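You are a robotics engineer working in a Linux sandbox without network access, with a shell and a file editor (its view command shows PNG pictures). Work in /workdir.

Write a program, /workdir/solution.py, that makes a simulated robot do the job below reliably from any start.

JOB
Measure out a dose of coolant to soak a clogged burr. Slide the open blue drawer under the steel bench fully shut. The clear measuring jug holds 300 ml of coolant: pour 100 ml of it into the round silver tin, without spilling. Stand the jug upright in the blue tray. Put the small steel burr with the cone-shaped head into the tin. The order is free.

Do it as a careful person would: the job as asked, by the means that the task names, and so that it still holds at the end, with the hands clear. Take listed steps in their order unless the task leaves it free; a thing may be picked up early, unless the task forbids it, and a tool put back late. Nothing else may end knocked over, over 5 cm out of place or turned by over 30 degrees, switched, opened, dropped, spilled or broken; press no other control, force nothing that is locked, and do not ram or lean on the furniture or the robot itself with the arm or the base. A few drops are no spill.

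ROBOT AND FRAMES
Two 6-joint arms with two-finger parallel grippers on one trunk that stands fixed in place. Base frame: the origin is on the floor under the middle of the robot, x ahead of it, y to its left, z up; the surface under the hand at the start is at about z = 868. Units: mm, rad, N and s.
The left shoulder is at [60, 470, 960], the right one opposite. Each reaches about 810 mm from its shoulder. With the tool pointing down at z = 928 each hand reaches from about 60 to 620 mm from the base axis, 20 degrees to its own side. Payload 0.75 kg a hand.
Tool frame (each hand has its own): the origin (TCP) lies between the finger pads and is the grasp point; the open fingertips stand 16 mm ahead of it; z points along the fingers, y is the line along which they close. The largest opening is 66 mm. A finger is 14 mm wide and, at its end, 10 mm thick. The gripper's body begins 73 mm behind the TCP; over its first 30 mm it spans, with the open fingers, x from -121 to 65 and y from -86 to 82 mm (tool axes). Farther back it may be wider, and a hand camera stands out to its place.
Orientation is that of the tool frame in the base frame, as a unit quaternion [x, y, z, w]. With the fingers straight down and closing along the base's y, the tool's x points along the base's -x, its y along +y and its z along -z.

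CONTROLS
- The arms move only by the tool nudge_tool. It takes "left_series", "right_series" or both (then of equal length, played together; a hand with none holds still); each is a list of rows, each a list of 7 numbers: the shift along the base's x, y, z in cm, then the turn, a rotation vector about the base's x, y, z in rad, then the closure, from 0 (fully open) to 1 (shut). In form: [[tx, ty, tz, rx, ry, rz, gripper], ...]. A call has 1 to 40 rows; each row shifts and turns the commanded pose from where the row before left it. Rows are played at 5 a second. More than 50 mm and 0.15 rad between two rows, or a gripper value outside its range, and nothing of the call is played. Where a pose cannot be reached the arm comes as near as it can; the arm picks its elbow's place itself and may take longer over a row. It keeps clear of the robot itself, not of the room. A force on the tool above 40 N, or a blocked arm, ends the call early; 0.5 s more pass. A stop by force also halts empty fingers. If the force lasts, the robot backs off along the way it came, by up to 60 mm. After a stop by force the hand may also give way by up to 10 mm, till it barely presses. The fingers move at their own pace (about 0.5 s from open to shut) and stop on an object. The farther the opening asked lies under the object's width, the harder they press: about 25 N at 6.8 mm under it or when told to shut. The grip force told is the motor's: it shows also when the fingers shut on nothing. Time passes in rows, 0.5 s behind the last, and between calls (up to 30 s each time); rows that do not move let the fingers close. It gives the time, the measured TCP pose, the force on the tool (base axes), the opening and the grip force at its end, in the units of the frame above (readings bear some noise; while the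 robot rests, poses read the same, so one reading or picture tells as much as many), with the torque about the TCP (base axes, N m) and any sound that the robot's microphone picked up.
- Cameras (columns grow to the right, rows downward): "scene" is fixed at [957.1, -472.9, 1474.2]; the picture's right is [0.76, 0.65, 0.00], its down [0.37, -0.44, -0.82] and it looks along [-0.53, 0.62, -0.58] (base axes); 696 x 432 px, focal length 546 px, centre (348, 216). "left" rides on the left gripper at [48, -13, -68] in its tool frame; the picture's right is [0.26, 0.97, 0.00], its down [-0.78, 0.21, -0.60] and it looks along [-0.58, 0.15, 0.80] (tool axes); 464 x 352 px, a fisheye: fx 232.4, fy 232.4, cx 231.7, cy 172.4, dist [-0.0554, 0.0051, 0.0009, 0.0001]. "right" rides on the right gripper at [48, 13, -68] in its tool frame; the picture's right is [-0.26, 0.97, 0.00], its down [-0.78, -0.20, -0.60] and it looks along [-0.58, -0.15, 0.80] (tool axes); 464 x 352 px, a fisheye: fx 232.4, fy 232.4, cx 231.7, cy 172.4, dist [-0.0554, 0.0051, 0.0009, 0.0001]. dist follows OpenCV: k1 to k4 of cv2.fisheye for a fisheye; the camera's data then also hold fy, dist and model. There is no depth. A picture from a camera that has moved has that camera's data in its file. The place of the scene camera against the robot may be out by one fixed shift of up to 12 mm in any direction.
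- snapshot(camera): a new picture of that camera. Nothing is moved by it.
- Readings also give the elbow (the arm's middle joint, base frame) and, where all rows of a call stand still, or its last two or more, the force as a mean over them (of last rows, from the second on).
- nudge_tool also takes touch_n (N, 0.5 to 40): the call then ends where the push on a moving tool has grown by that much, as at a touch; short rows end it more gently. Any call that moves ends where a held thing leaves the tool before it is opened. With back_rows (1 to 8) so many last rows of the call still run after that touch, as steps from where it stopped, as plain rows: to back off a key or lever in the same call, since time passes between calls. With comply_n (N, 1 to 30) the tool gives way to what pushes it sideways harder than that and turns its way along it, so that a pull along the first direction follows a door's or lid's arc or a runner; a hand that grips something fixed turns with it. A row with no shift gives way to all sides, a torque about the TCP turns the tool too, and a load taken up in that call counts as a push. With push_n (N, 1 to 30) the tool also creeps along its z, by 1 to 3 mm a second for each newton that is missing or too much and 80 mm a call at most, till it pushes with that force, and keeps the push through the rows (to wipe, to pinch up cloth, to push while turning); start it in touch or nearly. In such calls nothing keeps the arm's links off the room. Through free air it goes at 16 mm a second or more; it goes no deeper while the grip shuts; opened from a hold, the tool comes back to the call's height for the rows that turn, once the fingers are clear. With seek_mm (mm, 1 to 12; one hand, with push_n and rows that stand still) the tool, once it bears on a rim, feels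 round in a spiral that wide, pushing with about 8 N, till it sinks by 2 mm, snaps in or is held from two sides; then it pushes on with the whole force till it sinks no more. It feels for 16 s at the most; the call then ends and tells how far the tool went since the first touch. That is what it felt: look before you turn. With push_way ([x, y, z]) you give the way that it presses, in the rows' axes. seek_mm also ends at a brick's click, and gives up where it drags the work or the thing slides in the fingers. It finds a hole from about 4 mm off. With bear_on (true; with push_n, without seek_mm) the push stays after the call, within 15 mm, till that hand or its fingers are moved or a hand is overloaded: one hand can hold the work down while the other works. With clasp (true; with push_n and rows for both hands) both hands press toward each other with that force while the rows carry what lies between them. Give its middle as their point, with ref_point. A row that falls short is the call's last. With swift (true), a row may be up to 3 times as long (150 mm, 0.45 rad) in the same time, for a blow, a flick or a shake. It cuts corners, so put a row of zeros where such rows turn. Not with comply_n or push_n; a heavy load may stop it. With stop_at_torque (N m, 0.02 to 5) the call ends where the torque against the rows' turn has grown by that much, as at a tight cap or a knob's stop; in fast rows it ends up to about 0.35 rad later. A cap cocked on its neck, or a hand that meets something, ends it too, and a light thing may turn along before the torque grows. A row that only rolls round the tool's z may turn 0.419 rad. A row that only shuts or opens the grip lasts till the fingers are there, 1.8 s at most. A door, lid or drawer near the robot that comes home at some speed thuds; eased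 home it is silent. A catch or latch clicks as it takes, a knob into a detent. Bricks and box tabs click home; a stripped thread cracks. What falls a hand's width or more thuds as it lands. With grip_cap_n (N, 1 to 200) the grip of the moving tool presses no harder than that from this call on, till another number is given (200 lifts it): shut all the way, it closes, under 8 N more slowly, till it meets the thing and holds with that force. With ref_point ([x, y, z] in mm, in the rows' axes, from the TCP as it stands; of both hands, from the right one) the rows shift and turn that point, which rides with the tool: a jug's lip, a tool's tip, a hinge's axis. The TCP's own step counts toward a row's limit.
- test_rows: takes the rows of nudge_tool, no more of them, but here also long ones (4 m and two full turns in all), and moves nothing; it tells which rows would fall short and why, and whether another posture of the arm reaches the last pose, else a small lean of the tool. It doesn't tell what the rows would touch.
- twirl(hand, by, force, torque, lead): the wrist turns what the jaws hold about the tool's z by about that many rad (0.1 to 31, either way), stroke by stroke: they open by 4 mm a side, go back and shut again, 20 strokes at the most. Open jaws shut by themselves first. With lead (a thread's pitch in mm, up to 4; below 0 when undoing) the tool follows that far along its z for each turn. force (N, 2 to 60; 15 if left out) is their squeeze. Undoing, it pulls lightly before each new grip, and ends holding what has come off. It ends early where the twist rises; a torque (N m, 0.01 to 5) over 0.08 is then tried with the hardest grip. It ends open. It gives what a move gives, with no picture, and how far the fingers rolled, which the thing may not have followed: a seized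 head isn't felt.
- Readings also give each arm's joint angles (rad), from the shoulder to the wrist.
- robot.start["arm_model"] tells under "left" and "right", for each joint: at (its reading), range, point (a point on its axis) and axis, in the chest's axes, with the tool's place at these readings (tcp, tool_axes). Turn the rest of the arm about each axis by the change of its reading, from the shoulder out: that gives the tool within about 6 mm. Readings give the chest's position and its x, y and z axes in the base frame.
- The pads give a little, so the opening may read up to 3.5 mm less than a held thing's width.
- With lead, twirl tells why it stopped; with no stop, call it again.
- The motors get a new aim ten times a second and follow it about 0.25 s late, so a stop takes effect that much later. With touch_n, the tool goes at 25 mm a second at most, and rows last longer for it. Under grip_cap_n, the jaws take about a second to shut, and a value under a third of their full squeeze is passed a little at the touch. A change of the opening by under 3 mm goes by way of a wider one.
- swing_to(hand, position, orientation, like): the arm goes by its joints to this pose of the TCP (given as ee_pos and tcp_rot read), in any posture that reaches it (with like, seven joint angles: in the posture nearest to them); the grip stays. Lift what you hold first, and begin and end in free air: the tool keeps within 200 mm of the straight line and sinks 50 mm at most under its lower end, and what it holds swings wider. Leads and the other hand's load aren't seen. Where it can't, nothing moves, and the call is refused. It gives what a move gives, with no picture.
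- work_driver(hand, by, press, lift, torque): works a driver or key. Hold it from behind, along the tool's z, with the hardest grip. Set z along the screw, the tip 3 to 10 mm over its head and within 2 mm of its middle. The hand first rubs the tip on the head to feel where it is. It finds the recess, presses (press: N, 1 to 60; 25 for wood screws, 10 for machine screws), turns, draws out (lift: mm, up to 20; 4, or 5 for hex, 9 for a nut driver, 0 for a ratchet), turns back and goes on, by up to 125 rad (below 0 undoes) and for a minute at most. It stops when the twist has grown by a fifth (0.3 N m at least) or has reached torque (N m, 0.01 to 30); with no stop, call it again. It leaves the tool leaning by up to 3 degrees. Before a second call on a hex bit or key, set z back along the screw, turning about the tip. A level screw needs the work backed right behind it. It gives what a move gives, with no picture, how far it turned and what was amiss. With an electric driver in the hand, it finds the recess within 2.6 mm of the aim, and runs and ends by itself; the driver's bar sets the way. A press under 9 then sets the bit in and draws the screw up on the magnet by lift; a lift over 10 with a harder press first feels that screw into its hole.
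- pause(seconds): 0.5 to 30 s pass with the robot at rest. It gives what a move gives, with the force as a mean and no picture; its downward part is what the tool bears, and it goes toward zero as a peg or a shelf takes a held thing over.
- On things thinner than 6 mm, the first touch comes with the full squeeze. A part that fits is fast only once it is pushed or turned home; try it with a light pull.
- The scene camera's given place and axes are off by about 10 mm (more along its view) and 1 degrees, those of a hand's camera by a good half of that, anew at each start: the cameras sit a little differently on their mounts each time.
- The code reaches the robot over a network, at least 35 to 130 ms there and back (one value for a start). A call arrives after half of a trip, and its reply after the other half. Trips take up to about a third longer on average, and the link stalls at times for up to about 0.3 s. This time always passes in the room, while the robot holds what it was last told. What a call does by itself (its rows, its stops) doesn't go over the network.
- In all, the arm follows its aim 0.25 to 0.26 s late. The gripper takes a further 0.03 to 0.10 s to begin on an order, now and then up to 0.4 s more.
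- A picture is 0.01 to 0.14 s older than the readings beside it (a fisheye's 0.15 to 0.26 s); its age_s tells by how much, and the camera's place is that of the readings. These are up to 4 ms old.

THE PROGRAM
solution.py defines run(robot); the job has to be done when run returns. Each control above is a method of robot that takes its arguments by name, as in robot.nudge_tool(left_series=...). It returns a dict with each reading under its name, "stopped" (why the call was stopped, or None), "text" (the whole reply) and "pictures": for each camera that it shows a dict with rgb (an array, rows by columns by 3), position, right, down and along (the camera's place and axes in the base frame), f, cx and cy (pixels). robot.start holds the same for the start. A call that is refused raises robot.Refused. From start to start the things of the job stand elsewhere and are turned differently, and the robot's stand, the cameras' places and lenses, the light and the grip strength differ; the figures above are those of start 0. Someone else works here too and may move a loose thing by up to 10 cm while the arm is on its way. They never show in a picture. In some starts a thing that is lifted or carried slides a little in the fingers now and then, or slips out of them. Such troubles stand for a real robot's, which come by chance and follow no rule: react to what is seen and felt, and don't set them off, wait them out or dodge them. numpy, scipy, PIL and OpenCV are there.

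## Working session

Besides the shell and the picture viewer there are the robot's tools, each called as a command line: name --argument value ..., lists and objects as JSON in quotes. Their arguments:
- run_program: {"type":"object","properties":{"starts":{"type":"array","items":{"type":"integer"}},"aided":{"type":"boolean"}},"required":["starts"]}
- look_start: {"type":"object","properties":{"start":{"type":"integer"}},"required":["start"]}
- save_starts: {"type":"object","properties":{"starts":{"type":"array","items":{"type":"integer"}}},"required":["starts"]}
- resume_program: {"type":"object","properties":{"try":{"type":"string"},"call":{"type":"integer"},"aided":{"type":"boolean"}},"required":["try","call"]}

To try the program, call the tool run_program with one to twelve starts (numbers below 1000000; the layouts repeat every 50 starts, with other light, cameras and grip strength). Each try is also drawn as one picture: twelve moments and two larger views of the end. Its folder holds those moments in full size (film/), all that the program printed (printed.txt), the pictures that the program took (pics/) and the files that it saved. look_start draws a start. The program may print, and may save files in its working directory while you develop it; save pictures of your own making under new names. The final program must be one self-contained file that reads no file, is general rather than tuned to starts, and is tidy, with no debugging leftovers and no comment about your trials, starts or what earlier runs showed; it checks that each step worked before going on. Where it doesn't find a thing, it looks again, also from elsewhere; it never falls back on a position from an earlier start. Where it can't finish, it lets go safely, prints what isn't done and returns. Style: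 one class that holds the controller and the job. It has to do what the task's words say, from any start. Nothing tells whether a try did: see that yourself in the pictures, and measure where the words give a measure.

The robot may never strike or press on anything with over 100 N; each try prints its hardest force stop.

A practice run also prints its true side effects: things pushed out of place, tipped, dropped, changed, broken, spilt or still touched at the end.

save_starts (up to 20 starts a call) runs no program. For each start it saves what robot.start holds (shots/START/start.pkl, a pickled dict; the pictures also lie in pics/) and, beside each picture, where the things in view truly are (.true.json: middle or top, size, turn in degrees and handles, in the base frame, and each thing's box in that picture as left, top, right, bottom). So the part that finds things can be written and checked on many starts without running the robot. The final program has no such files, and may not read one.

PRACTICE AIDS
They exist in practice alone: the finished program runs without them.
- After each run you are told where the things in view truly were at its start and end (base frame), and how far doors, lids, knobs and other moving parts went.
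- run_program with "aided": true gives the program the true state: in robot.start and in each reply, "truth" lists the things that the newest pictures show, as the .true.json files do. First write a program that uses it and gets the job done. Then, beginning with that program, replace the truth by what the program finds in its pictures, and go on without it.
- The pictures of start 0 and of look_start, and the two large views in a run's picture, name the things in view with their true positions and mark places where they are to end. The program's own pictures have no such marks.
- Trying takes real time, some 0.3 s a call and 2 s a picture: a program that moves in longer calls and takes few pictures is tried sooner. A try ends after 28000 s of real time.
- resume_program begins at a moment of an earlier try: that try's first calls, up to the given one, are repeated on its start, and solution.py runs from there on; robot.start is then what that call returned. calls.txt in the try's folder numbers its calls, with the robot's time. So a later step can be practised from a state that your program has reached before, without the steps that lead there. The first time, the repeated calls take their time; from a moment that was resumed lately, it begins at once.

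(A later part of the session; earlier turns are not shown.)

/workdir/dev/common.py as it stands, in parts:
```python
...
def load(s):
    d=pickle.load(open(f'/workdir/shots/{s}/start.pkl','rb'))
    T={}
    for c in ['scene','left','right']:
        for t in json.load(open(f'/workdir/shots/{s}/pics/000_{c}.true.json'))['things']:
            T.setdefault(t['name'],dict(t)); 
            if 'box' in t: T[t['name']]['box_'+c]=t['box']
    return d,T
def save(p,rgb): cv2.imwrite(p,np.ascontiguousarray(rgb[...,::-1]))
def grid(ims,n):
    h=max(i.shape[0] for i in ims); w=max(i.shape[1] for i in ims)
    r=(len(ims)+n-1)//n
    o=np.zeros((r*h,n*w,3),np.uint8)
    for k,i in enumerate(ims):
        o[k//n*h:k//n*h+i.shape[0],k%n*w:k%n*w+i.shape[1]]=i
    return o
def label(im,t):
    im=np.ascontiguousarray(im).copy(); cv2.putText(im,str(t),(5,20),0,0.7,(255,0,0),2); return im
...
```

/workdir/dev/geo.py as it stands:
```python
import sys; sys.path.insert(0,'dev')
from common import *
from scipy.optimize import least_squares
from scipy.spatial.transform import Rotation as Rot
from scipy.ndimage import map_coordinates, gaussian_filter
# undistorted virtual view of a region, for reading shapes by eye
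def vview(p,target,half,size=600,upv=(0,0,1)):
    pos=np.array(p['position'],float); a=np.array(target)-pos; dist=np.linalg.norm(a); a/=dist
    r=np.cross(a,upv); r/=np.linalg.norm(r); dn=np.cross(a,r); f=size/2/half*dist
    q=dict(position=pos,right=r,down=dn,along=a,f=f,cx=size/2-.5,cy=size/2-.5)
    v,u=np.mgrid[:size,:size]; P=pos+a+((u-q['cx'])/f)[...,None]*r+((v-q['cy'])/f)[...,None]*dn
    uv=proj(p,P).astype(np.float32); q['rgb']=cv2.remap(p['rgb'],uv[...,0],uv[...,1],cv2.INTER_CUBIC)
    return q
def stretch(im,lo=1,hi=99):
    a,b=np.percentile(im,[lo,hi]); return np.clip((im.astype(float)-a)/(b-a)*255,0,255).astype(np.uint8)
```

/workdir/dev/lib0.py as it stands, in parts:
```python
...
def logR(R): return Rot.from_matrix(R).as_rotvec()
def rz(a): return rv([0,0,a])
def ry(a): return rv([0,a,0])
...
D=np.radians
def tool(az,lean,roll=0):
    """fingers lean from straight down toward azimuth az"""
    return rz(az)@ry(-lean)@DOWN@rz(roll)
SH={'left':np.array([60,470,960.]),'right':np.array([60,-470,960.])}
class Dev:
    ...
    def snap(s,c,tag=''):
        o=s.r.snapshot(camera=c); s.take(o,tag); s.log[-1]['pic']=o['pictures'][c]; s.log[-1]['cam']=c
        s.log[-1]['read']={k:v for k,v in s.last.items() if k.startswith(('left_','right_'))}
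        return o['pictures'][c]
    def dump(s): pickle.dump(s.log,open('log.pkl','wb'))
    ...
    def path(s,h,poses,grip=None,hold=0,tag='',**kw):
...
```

View /workdir/dev/a.png

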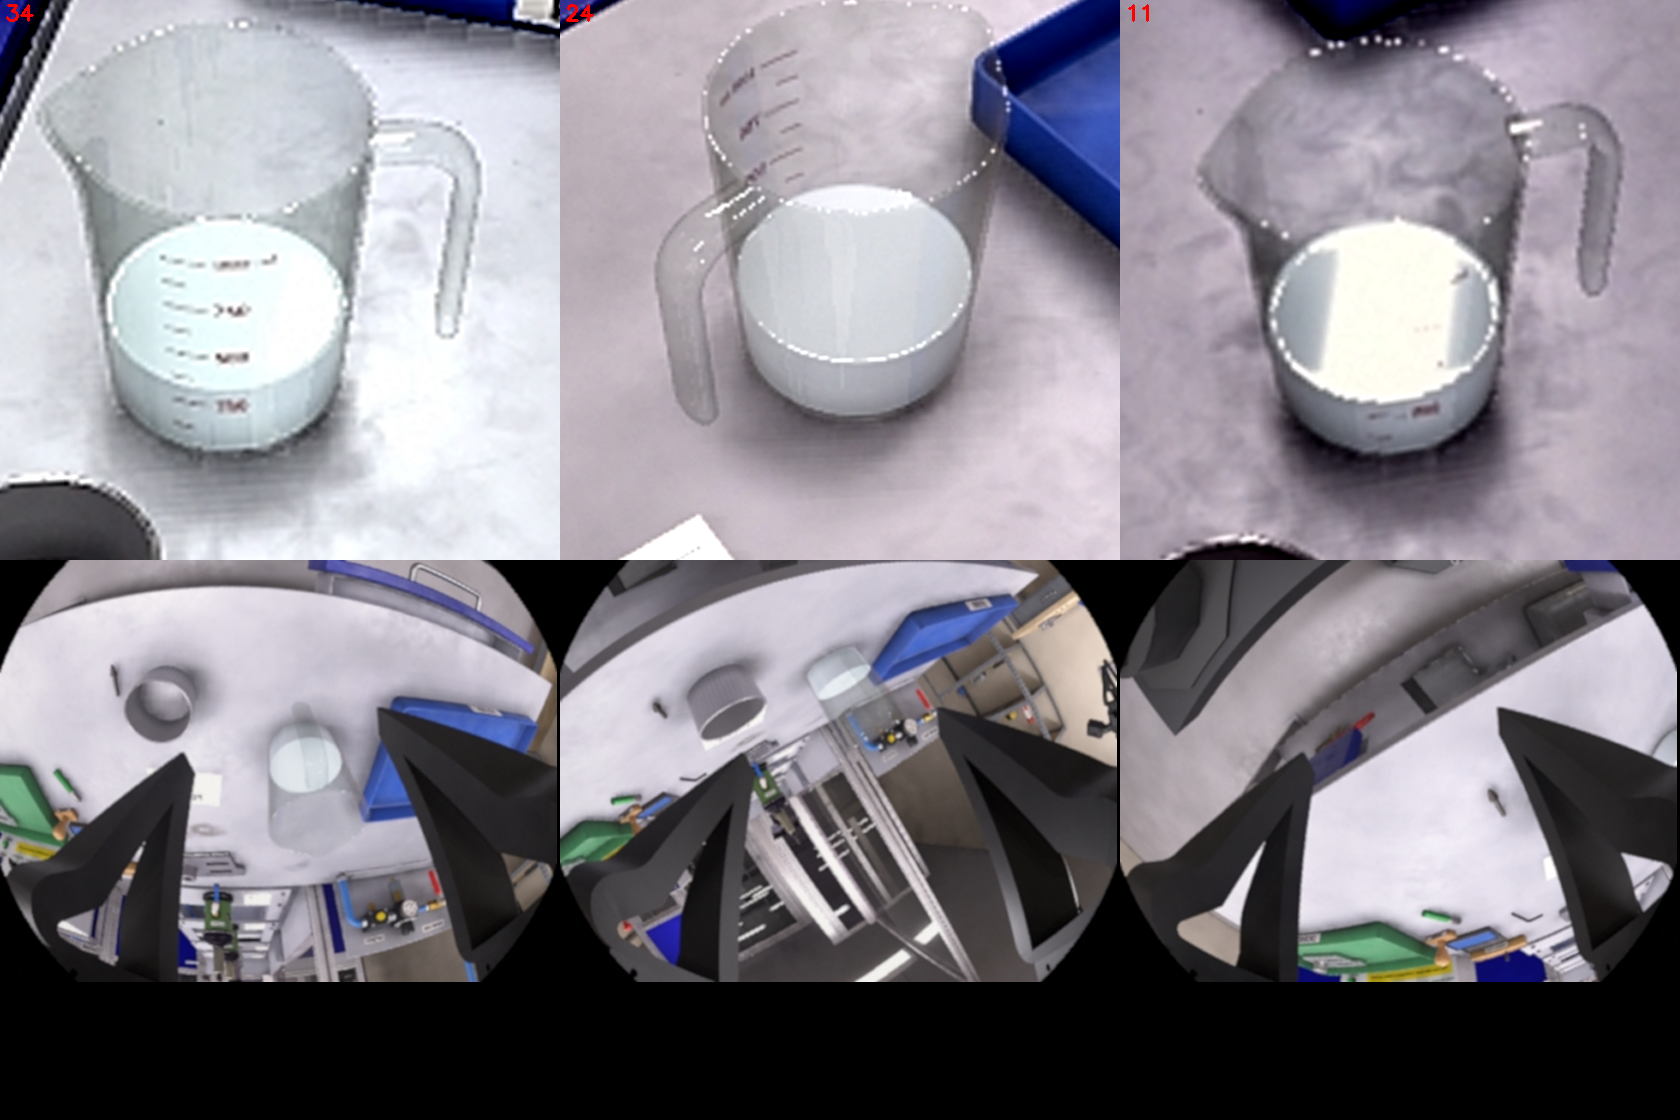

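```bash
cd /workdir; python3 - <<'E'
import sys; sys.path.insert(0,'dev')
from geo import *
d,T=load(34); p=d['pictures']['scene']; j=T['measuring jug']
q=vview(p,j['centre'],115,560); y=np.radians(j['yaw']); u=np.array([np.cos(y),np.sin(y),0]); n=np.array([-u[1],u[0],0])
def ray(px): return q['along']+(px[0]-q['cx'])/q['f']*q['right']+(px[1]-q['cy'])/q['f']*q['down']
# shift the camera so that the rim centre lies on the plane at z=1025
r=ray((238,120)); P=q['position']+r*(1025-q['position'][2])/r[2]; print('rim centre',P,(P-j['centre'])@u,(P-j['centre'])@n)
for name,px in dict(tip=(38,108),rimh=(377,122),rimc=(238,120),bend=(481,175),barin=(455,190),barout=(480,195),bot=(447,338),botin=(437,325),botout=(458,325),topup=(400,120),topdn=(410,168),liqL=(108,305),liqR=(345,305),liqC=(227,304),baseL=(116,385),baseR=(335,385)).items():
    r=ray(px); X=q['position']+r*((P-q['position'])@n)/(r@n); print(name,round((X-P)@u,1),round(X[2]-880,1))
E
cat >> dev/lib0.py <<'E'
LO=np.array([-3.054,-1.815,0.035,-3.054,-1.833,-3.054]); HI=np.array([3.054,1.222,3.107,3.054,2.199,3.054])
SG={'left':-1,'right':1}; L1=np.hypot(59.6,300); A1=np.arctan2(59.6,300)
def fk(h,q):
    s=SG[h]; A=rz(s*q[0])@ry(q[1]); E=SH[h]+A@[59.6,0,300]; B=A@ry(q[2]); W=E+B@[0,0,300]
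    R=B@rz(s*q[3])@ry(q[4])@rz(s*q[5]); return W+199.8*R[:,2],R,E,W
def ik(h,p,R,near=None):
    s=SG[h]; w=p-199.8*R[:,2]-SH[h]; r=np.hypot(w[0],w[1]); dd=np.linalg.norm(w)
    c=(dd**2-L1**2-300**2)/(2*L1*300)
    if c>0.985: return None
    b=np.arccos(c); q1=np.arctan2(w[1],w[0]); q2=np.arctan2(r,w[2])-np.arctan2(300*np.sin(b),L1+300*np.cos(b))-A1; q3=b+A1
    M=(rz(q1)@ry(q2+q3)).T@R; out=[]
    for f in (1,-1):
        q5=f*np.arccos(np.clip(M[2,2],-1,1)); q4=np.arctan2(f*M[1,2],f*M[0,2]); q6=np.arctan2(f*M[2,1],-f*M[2,0])
        q=np.array([s*q1,q2,q3,s*q4,q5,s*q6])
        if (q>LO+.03).all() and (q<HI-.03).all(): out.append(q)
    if not out: return None
    near=np.array([0,0,1,0,1,0]) if near is None else near
    return min(out,key=lambda q:np.abs(q-near).sum())
def joints(s,h): return np.array(s.last[h+'_joint angles'])[[0,1,3,4,5,6]]
Dev.joints=joints
def jmove(s,h,p,R,grip=None,tag='',**kw):
    q0=ik(h,*s.cmd[h],near=s.joints(h)); q1=ik(h,np.array(p,float),R,near=q0)
    if q1 is None: print('UNREACHABLE',tag); raise SystemExit
    n=1
    while True:
        P=[fk(h,q0+(q1-q0)*k/n)[:2] for k in range(n+1)]
        if all(np.linalg.norm(a[0]-b[0])<35 and np.linalg.norm(logR(a[1]@b[1].T))<.13 for a,b in zip(P,P[1:])) and np.abs(q1-q0).max()/n<.2: break
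        n+=1
    return s.path(h,P[1:],grip,tag=tag,**kw)
Dev.jmove=jmove
_move=Dev.move
def move(s,h,p=None,R=None,*a,**kw):
    if ik(h,s.cmd[h][0] if p is None else np.array(p,float),s.cmd[h][1] if R is None else R) is None: print('UNREACHABLE',kw.get('tag')); s.dump(); raise SystemExit
    return _move(s,h,p,R,*a,**kw)
Dev.move=move
def jug(s,cam='scene'):
    s.snap(cam); j=s.T['measuring jug']; print('     JUG',j['centre'],'yaw',j['yaw'],'tilt',j['tilt'],j['foot_top_z'],j['handles'],{k:v for k,v in j.items() if k not in('name','centre','yaw','tilt','foot_top_z','handles','size','box')}); return j
Dev.jug=jug
E
cat > dev/e2.py <<'E'
def run(robot):
    d=Dev(robot); h='right'
    d.move('left',[300,400,1150],tag='leftaway')
    def frame():
        j=d.T['measuring jug']; y=D(j['yaw']); u=np.array([np.cos(y),np.sin(y),0]); c=np.array(j['centre'])-13*u; c[2]=880
        return c,u,y
    Z=np.array([0,0,1.])
    for name,rad,z,lean in [('corner45',85,122,45),('bar70',92,90,70),('top30',78,130,30)]:
        c,u,y=frame(); R=tool(y+np.pi,D(lean)); g=c+u*rad+Z*z
        d.jmove(h,g-70*R[:,2],R,grip=0,tag='pre '+name); d.snap(h)
        d.move(h,g,step=15,tag='in'); d.snap(h)
        d.move(h,grip=1,hold=5,tag='shut'); d.jug(); d.snap(h)
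        d.move(h,g+Z*50,step=6,hold=2,tag='lift'); d.jug(); d.snap(h)
        robot.pause(seconds=10); d.jug()
        d.move(h,g,step=6,tag='down'); d.jug()
        d.move(h,grip=0,hold=4,tag='open')
        d.move(h,g-70*R[:,2],step=15,tag='out'); d.jug()
    d.dump()
E
cat dev/lib0.py dev/e2.py > solution.py
```

```text
rim centre [ 481.73028086 -139.65184731 1025.        ] -16.269546384686365 14.066451838609622
tip -77.5 150.6
rimh 54.2 144.3
rimc 0.0 145.0
bend 96.7 117.2
barin 86.8 109.1
barout 97.0 106.5
bot 88.7 23.4
botin 84.0 31.4
botout 93.0 31.4
topup 63.1 145.4
topdn 68.1 120.7
liqL -57.0 42.6
liqR 44.1 43.3
liqC -6.2 43.5
baseL -56.6 -7.8
baseR 40.8 -7.1
```

run_program --starts '[7]' --aided true

```text
start 7: the program ran to its end; ended at 80 s after 52 calls; force stops 0; side effects: none; picture: runs/005_start7/film.png
truly, at the start (base frame, mm): left bench drawer middle [441.0, 200.0, 780.0], slid to 60.0 (shut 0.0, open 360.0); measuring jug middle [564.0, -36.0, 952.0], turned -167.0 degrees; offcut tin middle [492.0, -226.0, 905.0], turned -5.0 degrees; raw tray top [584.0, 293.0, 884.0], turned -86.0 degrees; cone burr middle [463.0, -300.0, 885.0], turned -90.0 degrees; hex key middle [390.0, 70.0, 751.0], turned -90.0 degrees; blue parts tray middle [584.0, 293.0, 900.0], turned -86.0 degrees
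truly, at the end (base frame, mm): left bench drawer middle [441.0, 200.0, 780.0], slid to 60.0 (shut 0.0, open 360.0); measuring jug middle [570.0, -47.0, 952.0], turned -167.0 degrees; offcut tin middle [492.0, -226.0, 905.0], turned -5.0 degrees; raw tray top [584.0, 293.0, 884.0], turned -86.0 degrees; cone burr middle [463.0, -300.0, 885.0], turned -90.0 degrees; index card middle [665.0, -220.0, 881.0], turned -96.0 degrees; hex key middle [390.0, 70.0, 751.0], turned -90.0 degrees; blue parts tray middle [584.0, 293.0, 900.0], turned -86.0 degrees
truly, parts that move: left bench drawer slides from 0 (shut) to 360 (open) mm: 60 at the start, 60 to 60 on the way, 60 at the end
.0, 978.0]] {}
     JUG [566.0, -46.0, 962.0] yaw -168.0 tilt 10 [874.0, 1050.0] [[490.0, -62.0, 984.0]] {}
down       t=50.0 p=[487.1 -56.8 975.6] err=[-1.9 -0.   5.6] rot=[-0.1 -0.3  1.4] F=[0.7 0.2 6.2] T=[-0.04, 0.08, 0.33] w=21.8 gf=19.8 q=[ 56.  26.  96. -98.  39. 117.] 
     JUG [569.0, -45.0, 956.0] yaw -168.0 tilt 3 [877.0, 1034.0] [[490.0, -62.0, 966.0]] {}
open       t=52.0 p=[487.4 -57.8 972.1] err=[-1.6 -1.   2.1] rot=[ 0.2 -0.   0.9] F=[-1.1  1.   4. ] T=[0.03, -0.04, -0.2] w=65.9 gf=0.0 q=[ 56.  27.  96. -98.  40. 118.] 
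out        t=53.6 p=[425.3 -71.3 978. ] err=[  0.4   0.3 -15.9] rot=[-1.4  0.9  1.1] F=[ 8.8 13.  -6.8] T=[0.05, 0.17, 0.42] w=65.9 gf=0.0 q=[ 63.  19. 106. -95.  45. 118.] 
     JUG [566.0, -48.0, 952.0] yaw -166.0 tilt 0 [880.0, 1025.0] [[488.0, -68.0, 960.0]] {}
pre top30  t=56.2 p=[ 466.7  -74.5 1069.4] err=[-2.3 -2.3 -1.2] rot=[ 0.2 -0.   0.7] F=[-14.2 -16.9  -9.2] T=[0.21, -0.31, 0.09] w=65.9 gf=0.1 q=[ 50.  26.  57. -17.  73.  37.] 
in         t=57.9 p=[ 499.   -65.  1013.4] err=[-3.9 -1.3  3.4] rot=[0.7 0.2 0.7] F=[1.5 2.2 6.3] T=[-0.23, 0.39, -0.14] w=65.9 gf=0.1 q=[ 48.  32.  57. -17.  66.  37.] 
shut       t=60.1 p=[ 499.6  -64.6 1010.2] err=[-3.3 -0.9  0.2] rot=[0.4 0.2 1. ] F=[1.9 1.4 6.6] T=[-0.51, 0.42, -0.09] w=22.4 gf=20.0 q=[ 48.  33.  57. -17.  66.  36.] 
     JUG [566.0, -48.0, 953.0] yaw -166.0 tilt 0 [880.0, 1025.0] [[489.0, -68.0, 960.0]] {}
lift       t=62.9 p=[ 500.8  -65.5 1052.1] err=[-2.1 -1.8 -7.9] rot=[-0.2  1.   0.5] F=[-20.4 -21.5 -14.5] T=[0.18, -0.18, 0.03] w=21.9 gf=19.9 q=[ 48.  35.  45. -16.  76.  34.] 
     JUG [540.0, -53.0, 971.0] yaw -166.0 tilt 23 [868.0, 1074.0] [[470.0, -71.0, 1009.0]] {}
     JUG [540.0, -53.0, 971.0] yaw -166.0 tilt 23 [868.0, 1074.0] [[471.0, -71.0, 1009.0]] {}
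down       t=76.0 p=[ 501.5  -62.9 1010. ] err=[-1.4  0.8  0. ] rot=[ 0.2 -0.   1.2] F=[11.9 14.6 13.3] T=[-0.51, 0.42, -0.09] w=22.1 gf=19.7 q=[ 48.  33.  56. -17.  66.  36.] 
     JUG [570.0, -48.0, 953.0] yaw -167.0 tilt 1 [878.0, 1028.0] [[491.0, -65.0, 959.0]] {}
open       t=78.9 p=[ 501.6  -62.7 1010.3] err=[-1.3  1.   0.3] rot=[ 0.1 -0.2  1.3] F=[-5.1 -6.6 -2.9] T=[0.21, -0.04, 0.05] w=65.8 gf=0.0 q=[ 48.  33.  56. -17.  66.  36.] 
out        t=80.4 p=[ 469.9  -71.2 1045.9] err=[  0.9   1.  -24.7] rot=[-1.5  1.9  0.4] F=[ 2.1  1.  -7.8] T=[0.34, -0.22, 0.16] w=65.8 gf=0.0 q=[ 50.  29.  56. -17.  73.  37.] 
     JUG [570.0, -47.0, 952.0] yaw -167.0 tilt 0 [880.0, 1025.0] [[492.0, -64.0, 960.0]] {}
```

```bash
cd /workdir/runs/005_start7; head -24 printed.txt | cut -c1-200; cd /workdir; cat >> dev/common.py <<'E'
def pics(run): return [e for e in pickle.load(open(f'/workdir/runs/{run}/log.pkl','rb')) if 'pic' in e]
E
python3 - <<'E'
import sys; sys.path.insert(0,'dev')
from geo import *
L=pics('005_start7'); ims=[]
for i,e in enumerate(L):
    if e['cam']=='right' and i<14: ims.append(label(e['pic']['rgb'],i))
for i in [2+2,11+2]:
    pass
S=[(i,e) for i,e in enumerate(L) if e['cam']=='scene']
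for k in [0,1,6,11]:
    i,e=S[k]; ims.append(label(vview(e['pic'],[540,-40,990],150,352)['rgb'],i))
save('dev/a.png',grid(ims,4))
E
```

```text
leftaway   t=2.6 p=[ 303.5  397.2 1152.6] err=[ 3.5 -2.8  2.6] rot=[-0.5  0.6 -0.1] F=[11.9 -3.6  9.1] T=[0.02, -0.49, 0.01] w=66.2 gf=0.1 q=[ 17. -17.  90.   0. 108.  16.] 
pre corner45 t=4.8 p=[ 442.6  -66.5 1056.3] err=[-3.  -3.2  4.8] rot=[0.6 0.5 0.2] F=[0.5 1.4 5.5] T=[-0.18, 0.22, -0.24] w=66.1 gf=0.1 q=[ 56.  17.  79. -36.  54.  57.] 
in         t=6.5 p=[ 488.6  -56.8 1000.7] err=[-5.2 -4.6 -1.3] rot=[-0.1  0.6  0.3] F=[ -9.8 -13.5  -1.3] T=[-0.2, 0.26, -0.35] w=66.1 gf=0.2 q=[ 52.  26.  75. -37.  48.  57.] 
shut       t=8.5 p=[ 489.6  -56.1 1001.3] err=[-4.2 -3.9 -0.7] rot=[-0.4  0.6  0.9] F=[ -8.7 -10.5  -0.6] T=[-0.19, -0.01, 0.0] w=22.8 gf=20.0 q=[ 52.  26.  75. -36.  48.  56.] 
     JUG [564.0, -38.0, 953.0] yaw -165.0 tilt 0 [880.0, 1025.0] [[486.0, -59.0, 960.0]] {}
lift       t=11.4 p=[ 492.1  -54.  1037.3] err=[ -1.7  -1.8 -14.7] rot=[-0.8  1.4  0.8] F=[ -9.7 -12.8 -10.4] T=[0.19, -0.16, 0.19] w=22.1 gf=19.7 q=[ 52.  27.  67. -32.  54.  50.] 
     JUG [550.0, -40.0, 967.0] yaw -167.0 tilt 17 [871.0, 1064.0] [[477.0, -57.0, 998.0]] {}
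     JUG [550.0, -40.0, 968.0] yaw -167.0 tilt 18 [870.0, 1066.0] [[477.0, -57.0, 999.0]] {}
down       t=24.4 p=[ 491.5  -54.  1004.4] err=[-2.3 -1.8  2.4] rot=[-0.2 -0.   1.2] F=[1.4 4.1 7.3] T=[-0.5, 0.1, -0.29] w=22.1 gf=19.8 q=[ 52.  27.  74. -36.  47.  56.] 
     JUG [566.0, -39.0, 955.0] yaw -168.0 tilt 2 [879.0, 1031.0] [[487.0, -55.0, 963.0]] {}
open       t=26.5 p=[ 491.6  -54.7 1003.4] err=[-2.2 -2.5  1.4] rot=[0.3 0.3 0.7] F=[-3.2 -4.   1.3] T=[0.26, -0.06, 0.13] w=65.7 gf=0.0 q=[ 52.  27.  74. -36.  47.  56.] 
out        t=28.0 p=[ 448.4  -62.5 1033.9] err=[  2.8   0.8 -17.6] rot=[-1.2  1.1  0.6] F=[11.7 16.3  0.7] T=[0.25, -0.19, 0.27] w=65.7 gf=0.0 q=[ 56.  20.  79. -36.  53.  57.] 
     JUG [566.0, -39.0, 952.0] yaw -167.0 tilt 0 [880.0, 1025.0] [[487.0, -56.0, 960.0]] {}
pre bar70  t=29.9 p=[425.7 -73.3 979.4] err=[  0.8  -1.7 -14.5] rot=[-1.7  1.1  0.3] F=[ 7.  14.7 -6.2] T=[-0.05, -0.18, -0.39] w=65.7 gf=0.0 q=[ 63.  19. 106. -93.  45. 117.] 
in         t=31.5 p=[485.2 -60.1 969.7] err=[-3.8 -3.3 -0.3] rot=[-0.   0.5  0.8] F=[ -8.8 -10.7   2.6] T=[0.04, -0.12, -0.45] w=65.7 gf=0.0 q=[ 56.  26.  96. -97.  40. 117.] 
shut       t=34.1 p=[486.4 -58.6 969.6] err=[-2.6 -1.8 -0.4] rot=[-0.5  0.1  0.9] F=[-6.2 -6.2  3.8] T=[-0.19, 0.08, -0.27] w=22.4 gf=20.0 q=[ 56.  27.  96. -97.  40. 117.] 
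     JUG [567.0, -41.0, 952.0] yaw -164.0 tilt 0 [880.0, 1025.0] [[490.0, -64.0, 960.0]] {}
lift       t=37.0 p=[486.8 -58.1 987.8] err=[ -2.2  -1.3 -32.2] rot=[-2.6  2.1  0.8] F=[  1.8   3.  -11.9] T=[-0.12, -0.03, -0.12] w=21.7 gf=19.8 q=[ 56.  25.  93. -88.  39. 105.] 
     JUG [566.0, -45.0, 960.0] yaw -167.0 tilt 8 [876.0, 1045.0] [[489.0, -63.0, 978.0]] {}
     JUG [566.0, -46.0, 962.0] yaw -168.0 tilt 10 [874.0, 1050.0] [[490.0, -62.0, 984.0]] {}
down       t=50.0 p=[487.1 -56.8 975.6] err=[-1.9 -0.   5.6] rot=[-0.1 -0.3  1.4] F=[0.7 0.2 6.2] T=[-0.04, 0.08, 0.33] w=21.8 gf=19.8 q=[ 56.  26.  96. -98.  39. 117.] 
     JUG [569.0, -45.0, 956.0] yaw -168.0 tilt 3 [877.0, 1034.0] [[490.0, -62.0, 966.0]] {}
open       t=52.0 p=[487.4 -57.8 972.1] err=[-1.6 -1.   2.1] rot=[ 0.2 -0.   0.9] F=[-1.1  1.   4. ] T=[0.03, -0.04, -0.2] w=65.9 gf=0.0 q=[ 56.  27.  96. -98.  40. 118.] 
out        t=53.6 p=[425.3 -71.3 978. ] err=[  0.4   0.3 -15.9] rot=[-1.4  0.9  1.1] F=[ 8.8 13.  -6.8] T=[0.05, 0.17, 0.42] w=65.9 gf=0.0 q=[ 63.  19. 106. -95.  45. 118.] 
```

View /workdir/dev/a.png

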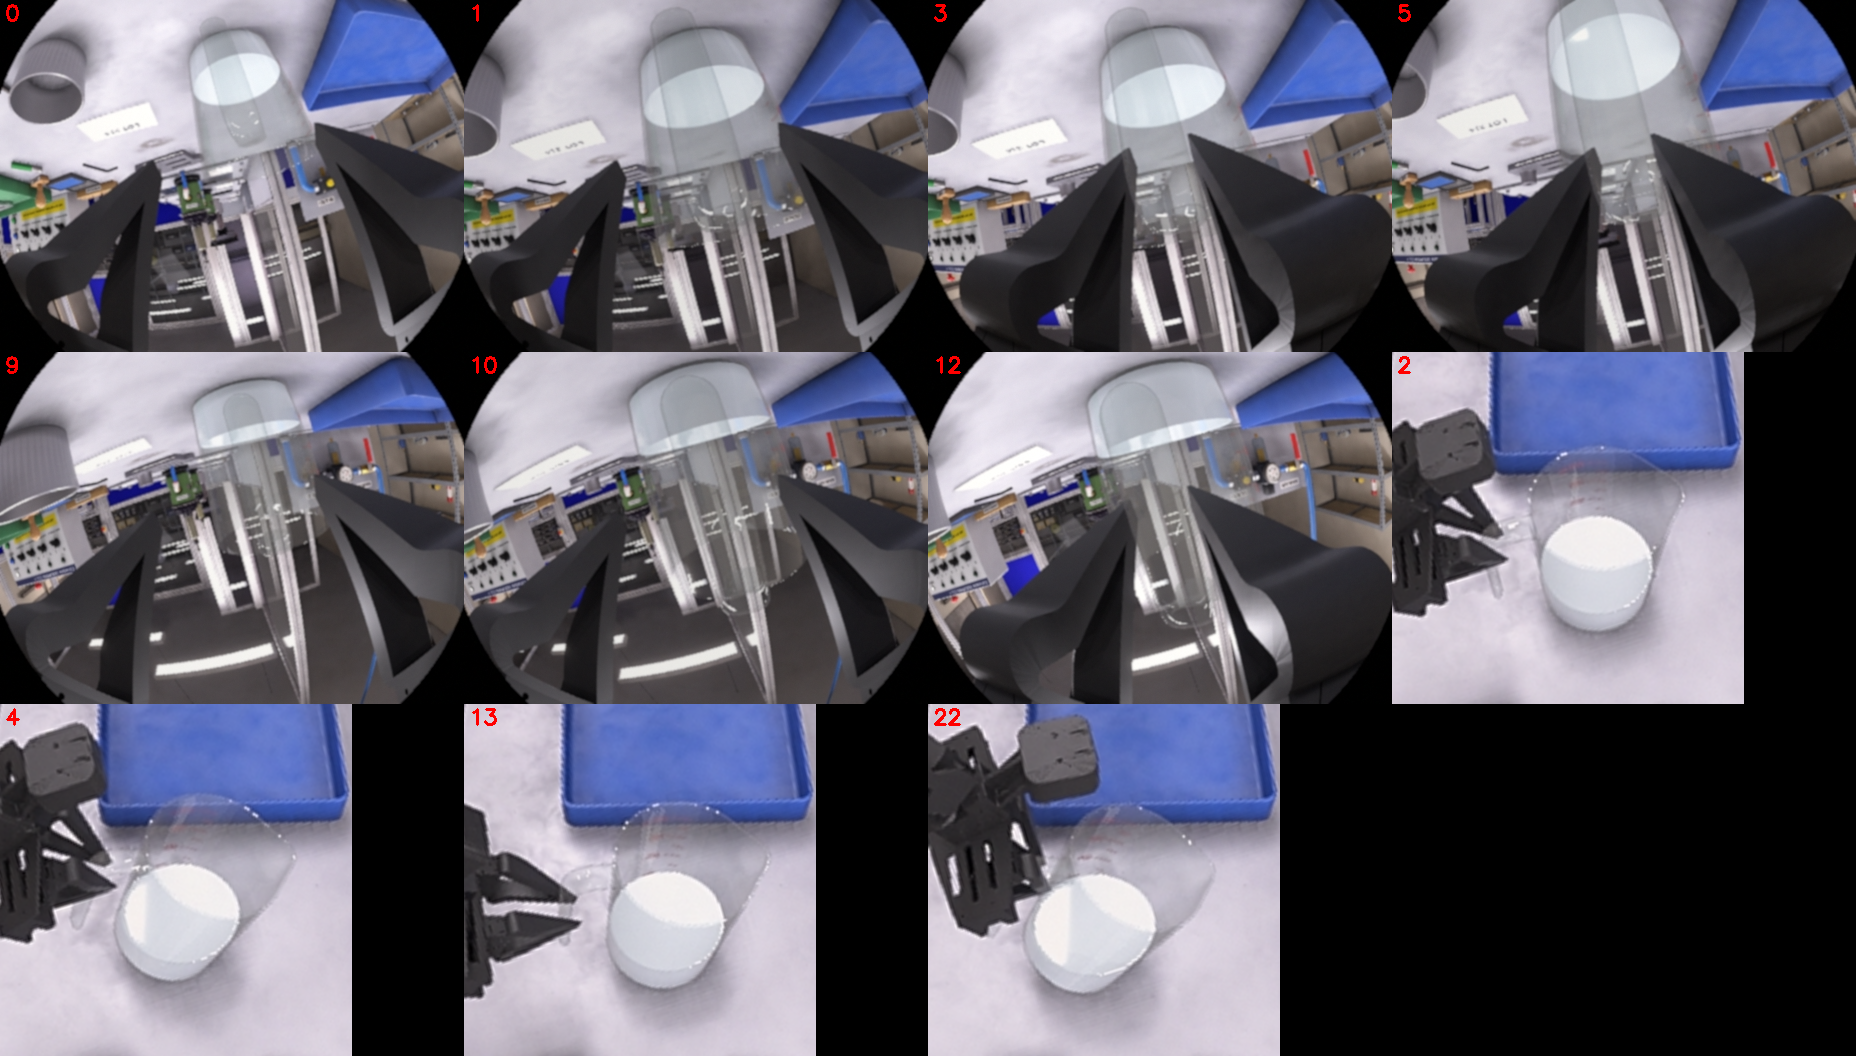

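```bash
cd /workdir; python3 - <<'E'
import sys; sys.path.insert(0,'dev')
from lib0 import *
for e in pickle.load(open('runs/005_start7/log.pkl','rb')):
    if e['tag'] and 'right_joint angles' in e and e['tag']!='start':
        q=np.array(e['right_joint angles'])[[0,1,3,4,5,6]]; qc=ik('right',*e['cmd']['right'],near=q)
        print(f"{e['tag']:14s}",np.degrees(qc).round(1),np.degrees(q-qc).round(2), (fk('right',q)[0]-e['right_ee_pos']).round(1))
E
cat > dev/e3.py <<'E'
def run(robot):
    d=Dev(robot); h='right'
    d.move('left',[300,400,1150],tag='leftaway')
    def frame():
        j=d.T['measuring jug']; y=D(j['yaw']); u=np.array([np.cos(y),np.sin(y),0]); c=np.array(j['centre'])-13*u; c[2]=880
        return c,u,y
    Z=np.array([0,0,1.])
    def exact(p,R=None,n=2,**kw):
        d.move(h,p,R,**kw); qt=ik(h,*d.cmd[h],near=d.joints(h)); qc=qt.copy()
        for k in range(n):
            qc+=qt-d.joints(h); d.move(h,*fk(h,qc)[:2],tag='  fix')
    for name,phi,rad,z,lean,daz in [('deep45',0,68,66,45,180),('rimside45',100,56,120,45,90),('rimside25',80,56,110,25,90),('deep30',0,66,90,30,180)]:
        c,u,y=frame(); a=y+D(phi); R=tool(a+D(daz),D(lean)); g=c+np.array([np.cos(a),np.sin(a),0])*rad+Z*z
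        back=-80*R[:,2] if phi==0 else Z*55
        d.jmove(h,g+back,R,grip=0 if phi==0 else 0.4,tag='pre '+name); exact(g+back,R,1)
        exact(g,R,step=10,tag='in')
        d.move(h,grip=1,hold=5,tag='shut'); d.jug()
        p0=d.cmd[h][0].copy()
        d.move(h,p0+Z*80,step=6,hold=2,tag='lift'); d.jug(); d.snap(h)
        robot.pause(seconds=10); d.jug()
        d.move(h,p0,step=6,tag='down'); d.jug()
        d.move(h,grip=0 if phi==0 else 0.4,hold=4,tag='open')
        d.move(h,g+back+Z*20,step=15,tag='out'); d.jug()
        d.move(h,[380,-170,1120],tool(D(30),D(30)),tag='home')
    d.dump()
E
cat dev/lib0.py dev/e3.py > solution.py
```

```text
leftaway       [ 59.7  10.6  61.4  -0.  108.5  59.7] [ 0.   0.1 -0.  -0.1  0.1 -0.1] [-0.2  0.  -0.4]
pre corner45   [ 56.5  18.4  77.9 -37.   54.   57.8] [-0.2 -1.2  0.8  1.1 -0.2 -0.8] [-0.   0.  -0.2]
in             [ 52.5  27.6  73.  -37.1  48.2  57. ] [-0.1 -1.3  2.   0.5 -0.4 -0.4] [ 0.5 -0.3  0.3]
shut           [ 52.5  27.6  73.  -37.1  48.2  57. ] [-0.1 -1.1  1.7  0.8 -0.5 -1.3] [-0.4  0.4  0.2]
lift           [ 52.5  26.4  65.3 -33.1  55.5  50.5] [-0.3  0.1  1.9  1.  -1.  -0.8] [-0.  -0.  -0.1]
down           [ 52.5  27.6  73.  -37.1  48.2  57. ] [-0.1 -1.   1.2  0.6 -0.7 -1.4] [-0.6  0.3 -0.5]
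open           [ 52.5  27.6  73.  -37.1  48.2  57. ] [-0.2 -1.   1.2  0.8 -0.8 -0.9] [-0.1  0.7  0.4]
out            [ 56.5  18.4  77.9 -37.   54.   57.8] [-0.5  1.4  0.7  0.6 -1.1 -0.9] [ 0.5 -0.4 -0.5]
pre bar70      [ 62.9  18.  105.3 -93.7  46.1 117.4] [-0.3  1.1  0.4  0.4 -0.7 -0.7] [-0.2  0.4  0.1]
in             [ 56.4  27.5  94.7 -96.6  40.6 116.6] [-0.1 -1.1  1.6 -0.5 -0.9  0.5] [ 0.1 -0.1  0.1]
shut           [ 56.4  27.5  94.7 -96.6  40.6 116.6] [-0.1 -0.8  1.3 -0.7 -1.  -0. ] [-0.4  0.1 -0.2]
lift           [ 56.4  23.   91.5 -87.5  40.3 104.7] [-0.1  1.9  1.6 -0.2 -1.   0.2] [-0.3  0.1  0.5]
down           [ 56.4  27.5  94.7 -96.6  40.6 116.6] [-0.2 -1.1  0.9 -1.2 -1.2  0.1] [ 0.4 -0.4 -0.3]
open           [ 56.4  27.5  94.7 -96.6  40.6 116.6] [-0.2 -0.8  1.1 -1.2 -1.   0.9] [ 0.1 -0.2 -0.2]
out            [ 62.9  18.  105.3 -93.7  46.1 117.4] [-0.4  1.2  0.9 -1.2 -1.3  0.7] [ 0.  -0.5 -0.5]
pre top30      [ 50.1  27.2  54.4 -17.8  74.2  37.3] [-0.1 -1.2  2.2  0.4 -1.4 -0.5] [-0.2  0.4 -0.4]
in             [ 47.8  33.6  55.3 -17.7  66.6  37.4] [-0.1 -1.4  1.6  0.9 -0.8 -0.6] [-0.1  0.5  0.4]
shut           [ 47.8  33.6  55.3 -17.7  66.6  37.4] [-0.1 -1.   1.6  0.8 -0.9 -1. ] [-0.   0.4 -0.3]
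lift           [ 47.8  35.3  42.6 -16.6  77.   34. ] [-0.2 -0.6  2.3  0.9 -1.  -0.5] [-0.2  0.5 -0.4]
down           [ 47.8  33.6  55.3 -17.7  66.6  37.4] [-0.1 -0.5  0.8  0.6 -0.8 -1.3] [ 0.1  0.1 -0.1]
open           [ 47.8  33.6  55.3 -17.7  66.6  37.4] [-0.1 -0.5  0.8  0.5 -0.8 -1.1] [ 0.3 -0.3 -0.3]
out            [ 50.1  27.2  54.4 -17.8  74.2  37.3] [-0.3  1.5  1.5  0.8 -0.8 -0.5] [ 0.3 -0.4 -0.2]
```

run_program --starts '[7]' --aided true

```text
start 7: the program ran to its end; ended at 69 s after 39 calls; force stops 0; side effects: none; picture: runs/006_start7/film.png
truly, at the start (base frame, mm): left bench drawer middle [441.0, 200.0, 780.0], slid to 60.0 (shut 0.0, open 360.0); measuring jug middle [564.0, -36.0, 952.0], turned -167.0 degrees; offcut tin middle [492.0, -226.0, 905.0], turned -5.0 degrees; raw tray top [584.0, 293.0, 884.0], turned -86.0 degrees; cone burr middle [463.0, -300.0, 885.0], turned -90.0 degrees; hex key middle [390.0, 70.0, 751.0], turned -90.0 degrees; blue parts tray middle [584.0, 293.0, 900.0], turned -86.0 degrees
truly, at the end (base frame, mm): left bench drawer middle [441.0, 200.0, 780.0], slid to 60.0 (shut 0.0, open 360.0); measuring jug middle [563.0, -32.0, 952.0], turned -168.0 degrees; offcut tin middle [492.0, -226.0, 905.0], turned -5.0 degrees; raw tray top [584.0, 293.0, 884.0], turned -86.0 degrees; cone burr middle [463.0, -300.0, 885.0], turned -90.0 degrees; index card middle [665.0, -220.0, 881.0], turned -96.0 degrees; blue parts tray middle [584.0, 293.0, 900.0], turned -86.0 degrees; hex key middle [390.0, 70.0, 751.0], turned -90.0 degrees
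truly, parts that move: left bench drawer slides from 0 (shut) to 360 (open) mm: 60 at the start, 60 to 60 on the way, 60 at the end
[-18.1 -14.6  -5.9] T=[-0.22, 0.38, -0.08] w=39.6 gf=0.0 q=[ 39.  37.  47. -13.  54.  19.] 
           t=38.9 p=[ 597.8  -85.  1051.3] err=[-1.7 -1.4 -3.7] rot=[-0.2  0.9  0.8] F=[-18.9 -13.9  -4.6] T=[-0.22, 0.39, -0.11] w=39.6 gf=0.0 q=[ 39.  37.  47. -13.  53.  19.] 
  fix      t=39.6 p=[ 600.8  -84.5 1054.6] err=[-0.6 -2.4 -3.9] rot=[0.1 1.1 0.7] F=[-8.4 -6.   0.2] T=[-0.22, 0.41, -0.07] w=39.6 gf=0.1 q=[ 39.  37.  47. -13.  53.  19.] 
in         t=41.4 p=[ 600.1  -84.9 1007.2] err=[ 0.6 -1.3  7.2] rot=[ 1.4 -0.1  0.3] F=[16.5 12.9 13.9] T=[-0.17, 0.9, -0.07] w=40.0 gf=0.4 q=[ 39.  36.  58. -15.  42.  23.] 
  fix      t=42.1 p=[ 600.5  -85.1 1008.1] err=[ 1.3 -2.4 15.3] rot=[ 2.  -1.   0.3] F=[ 9.4  5.5 15.5] T=[0.46, 0.63, 0.35] w=39.3 gf=0.0 q=[ 39.  36.  58. -17.  42.  24.] 
  fix      t=42.9 p=[ 600.1  -85.4 1008. ] err=[ 2.3 -4.3 23.1] rot=[ 2.6 -1.9 -0.1] F=[ 0.2 -1.9 13.6] T=[0.18, 0.72, 0.2] w=39.3 gf=0.0 q=[ 39.  36.  58. -17.  42.  24.] 
shut       t=44.9 p=[ 597.   -80.9 1009.1] err=[-0.8  0.2 24.2] rot=[ 3.  -1.7  0.2] F=[-10.8  -6.8   9. ] T=[0.4, 0.17, 0.02] w=7.4 gf=20.4 q=[ 39.  36.  58. -17.  43.  24.] 
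     JUG [560.0, -36.0, 954.0] yaw -160.0 tilt 3 [876.0, 1032.0] [[485.0, -64.0, 958.0]] {}
lift       t=48.7 p=[ 596.6  -83.5 1051.4] err=[ -1.2  -2.4 -13.5] rot=[-0.5  1.3  0.9] F=[-24.7 -19.1 -14.7] T=[0.02, -0.51, 0.09] w=7.4 gf=20.6 q=[ 39.  39.  42. -13.  59.  18.] 
     JUG [560.0, -49.0, 988.0] yaw -156.0 tilt 8 [906.0, 1070.0] [[486.0, -80.0, 993.0]] {}
     JUG [561.0, -49.0, 987.0] yaw -156.0 tilt 8 [904.0, 1070.0] [[487.0, -80.0, 992.0]] {}
down       t=62.8 p=[ 600.9  -85.2 1009.3] err=[ 3.1 -4.1 24.4] rot=[ 2.5 -1.6  0.2] F=[13.5  8.2 21.2] T=[-0.24, 1.47, 0.07] w=7.0 gf=19.9 q=[ 39.  36.  57. -16.  43.  23.] 
     JUG [564.0, -42.0, 953.0] yaw -161.0 tilt 1 [878.0, 1028.0] [[488.0, -68.0, 959.0]] {}
open       t=64.6 p=[ 601.6  -86.4 1008.1] err=[ 3.8 -5.3 23.2] rot=[ 2.4 -1.4 -0.1] F=[-0.5 -3.1 11.1] T=[0.36, 0.42, 0.21] w=39.2 gf=0.1 q=[ 39.  36.  57. -17.  43.  24.] 
out        t=66.5 p=[ 598.2  -86.  1072.7] err=[-1.3 -2.4 -2.3] rot=[0.2 0.7 0.5] F=[-22.4 -17.2  -9.1] T=[0.17, -0.3, 0.02] w=39.0 gf=0.0 q=[ 39.  40.  37. -13.  62.  17.] 
     JUG [563.0, -32.0, 952.0] yaw -168.0 tilt 0 [880.0, 1025.0] [[484.0, -49.0, 960.0]] {}
home       t=69.0 p=[ 383.8 -167.3 1112.2] err=[ 3.8  2.7 -7.8] rot=[-0.4  1.1  0.3] F=[11.  10.4  4.8] T=[0.2, -0.32, 0.08] w=39.0 gf=0.1 q=[46. -2. 87. -8. 67. 17.] 
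UNREACHABLE pre rimside25
```

```bash
cd /workdir/runs/006_start7; head -18 printed.txt | cut -c1-175
```

```text
leftaway   t=2.6 p=[ 303.5  397.2 1152.6] err=[ 3.5 -2.8  2.6] rot=[-0.5  0.6 -0.1] F=[11.9 -3.6  9.1] T=[0.02, -0.49, 0.01] w=66.2 gf=0.1 q=[ 17. -17.  90.   0. 108.  16.] 
pre deep45 t=5.3 p=[ 452.8  -63.2 1007.4] err=[-2.5 -2.1  4.8] rot=[0.3 0.4 0.6] F=[0.9 2.5 6. ] T=[-0.25, 0.21, -0.3] w=66.1 gf=0.1 q=[ 56.  21.  83. -39.  47.  62.] 
           t=6.0 p=[ 452.9  -63.5 1006.2] err=[-2.4 -2.4  3.6] rot=[0.3 0.3 0.7] F=[0.8 1.8 5.7] T=[-0.25, 0.21, -0.32] w=66.1 gf=0.2 q=[ 56.  21.  83. -40.  47.  62.] 
  fix      t=6.8 p=[455.4 -63.9 999.1] err=[-2.9 -5.  -0.3] rot=[-0.   0.5  0.7] F=[ -8.4 -12.   -1.2] T=[-0.04, 0.11, -0.01] w=66.1 gf=0.0 q=[ 56.  21.  83. -41.  47.  63.] 
in         t=8.9 p=[505.4 -52.9 944.9] err=[-5.  -4.5 -1.1] rot=[-0.1  0.4  0.5] F=[-10.8 -12.6   1.2] T=[-0.34, 0.07, -0.24] w=66.1 gf=0.1 q=[ 51.  32.  77. -41.  41.  62.] 
  fix      t=9.7 p=[510.9 -47.4 945.3] err=[-4.6 -2.6 -2. ] rot=[0.3 0.4 0.9] F=[-11.8 -15.8  -0.3] T=[0.34, -0.09, 0.21] w=66.1 gf=0.1 q=[ 51.  33.  75. -41.  41.  62.] 
  fix      t=10.5 p=[511.6 -49.  945.5] err=[-3.1 -3.4 -3.2] rot=[0.2 0.6 1. ] F=[ -9.5 -12.4  -1.5] T=[0.33, -0.04, 0.26] w=66.1 gf=0.1 q=[ 51.  33.  74. -41.  42.  62.] 
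shut       t=12.4 p=[512.3 -49.8 946.8] err=[-2.4 -4.2 -1.9] rot=[-0.3  0.3  0.7] F=[-7.9 -8.9  2.8] T=[-0.27, 0.08, -0.12] w=22.4 gf=19.6 q=[ 51.  33.  74. -41.  43.  62.] 
     JUG [564.0, -38.0, 953.0] yaw -165.0 tilt 0 [880.0, 1025.0] [[487.0, -58.0, 960.0]] {}
lift       t=16.2 p=[513.2 -47.4 990.1] err=[ -1.5  -1.8 -38.6] rot=[-2.3  2.9  0.4] F=[ -0.3  -2.  -12.8] T=[0.18, -0.06, 0.23] w=22.1 gf=19.6 q=[ 51.  33.  64. -33.  53.  51
     JUG [566.0, -35.0, 992.0] yaw -166.0 tilt 4 [913.0, 1071.0] [[488.0, -54.0, 1004.0]] {}
     JUG [566.0, -35.0, 998.0] yaw -166.0 tilt 4 [919.0, 1076.0] [[488.0, -53.0, 1010.0]] {}
down       t=30.3 p=[512.9 -48.4 950. ] err=[-1.8 -2.8  1.3] rot=[-0.1  0.2  0.6] F=[1.6 1.8 5.4] T=[-0.48, 0.12, -0.32] w=22.1 gf=20.3 q=[ 51.  33.  74. -41.  43.  61.] 
     JUG [565.0, -38.0, 955.0] yaw -167.0 tilt 2 [879.0, 1030.0] [[487.0, -57.0, 963.0]] {}
open       t=32.1 p=[512.4 -48.1 949.2] err=[-2.3 -2.5  0.5] rot=[0.3 0.3 0.7] F=[-6.2 -9.   1.7] T=[0.1, -0.12, 0.07] w=65.5 gf=0.1 q=[ 51.  33.  74. -41.  43.  62.] 
out        t=34.1 p=[ 456.8  -60.5 1004.8] err=[  1.5   0.6 -17.8] rot=[-1.3  1.3  0.4] F=[12.2 16.3 -0.7] T=[0.27, -0.2, 0.22] w=65.5 gf=0.0 q=[ 56.  23.  80. -39.  50.  61.]
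     JUG [565.0, -35.0, 952.0] yaw -167.0 tilt 0 [880.0, 1025.0] [[486.0, -53.0, 960.0]] {}
home       t=35.9 p=[ 381.6 -167.9 1106.4] err=[  1.6   2.1 -13.6] rot=[-0.9  1.6  0.4] F=[ 1.5  2.1 -7.5] T=[0.19, -0.28, -0.01] w=65.5 gf=0.0 q=[47. -2. 88. -8. 67. 18.] 
```

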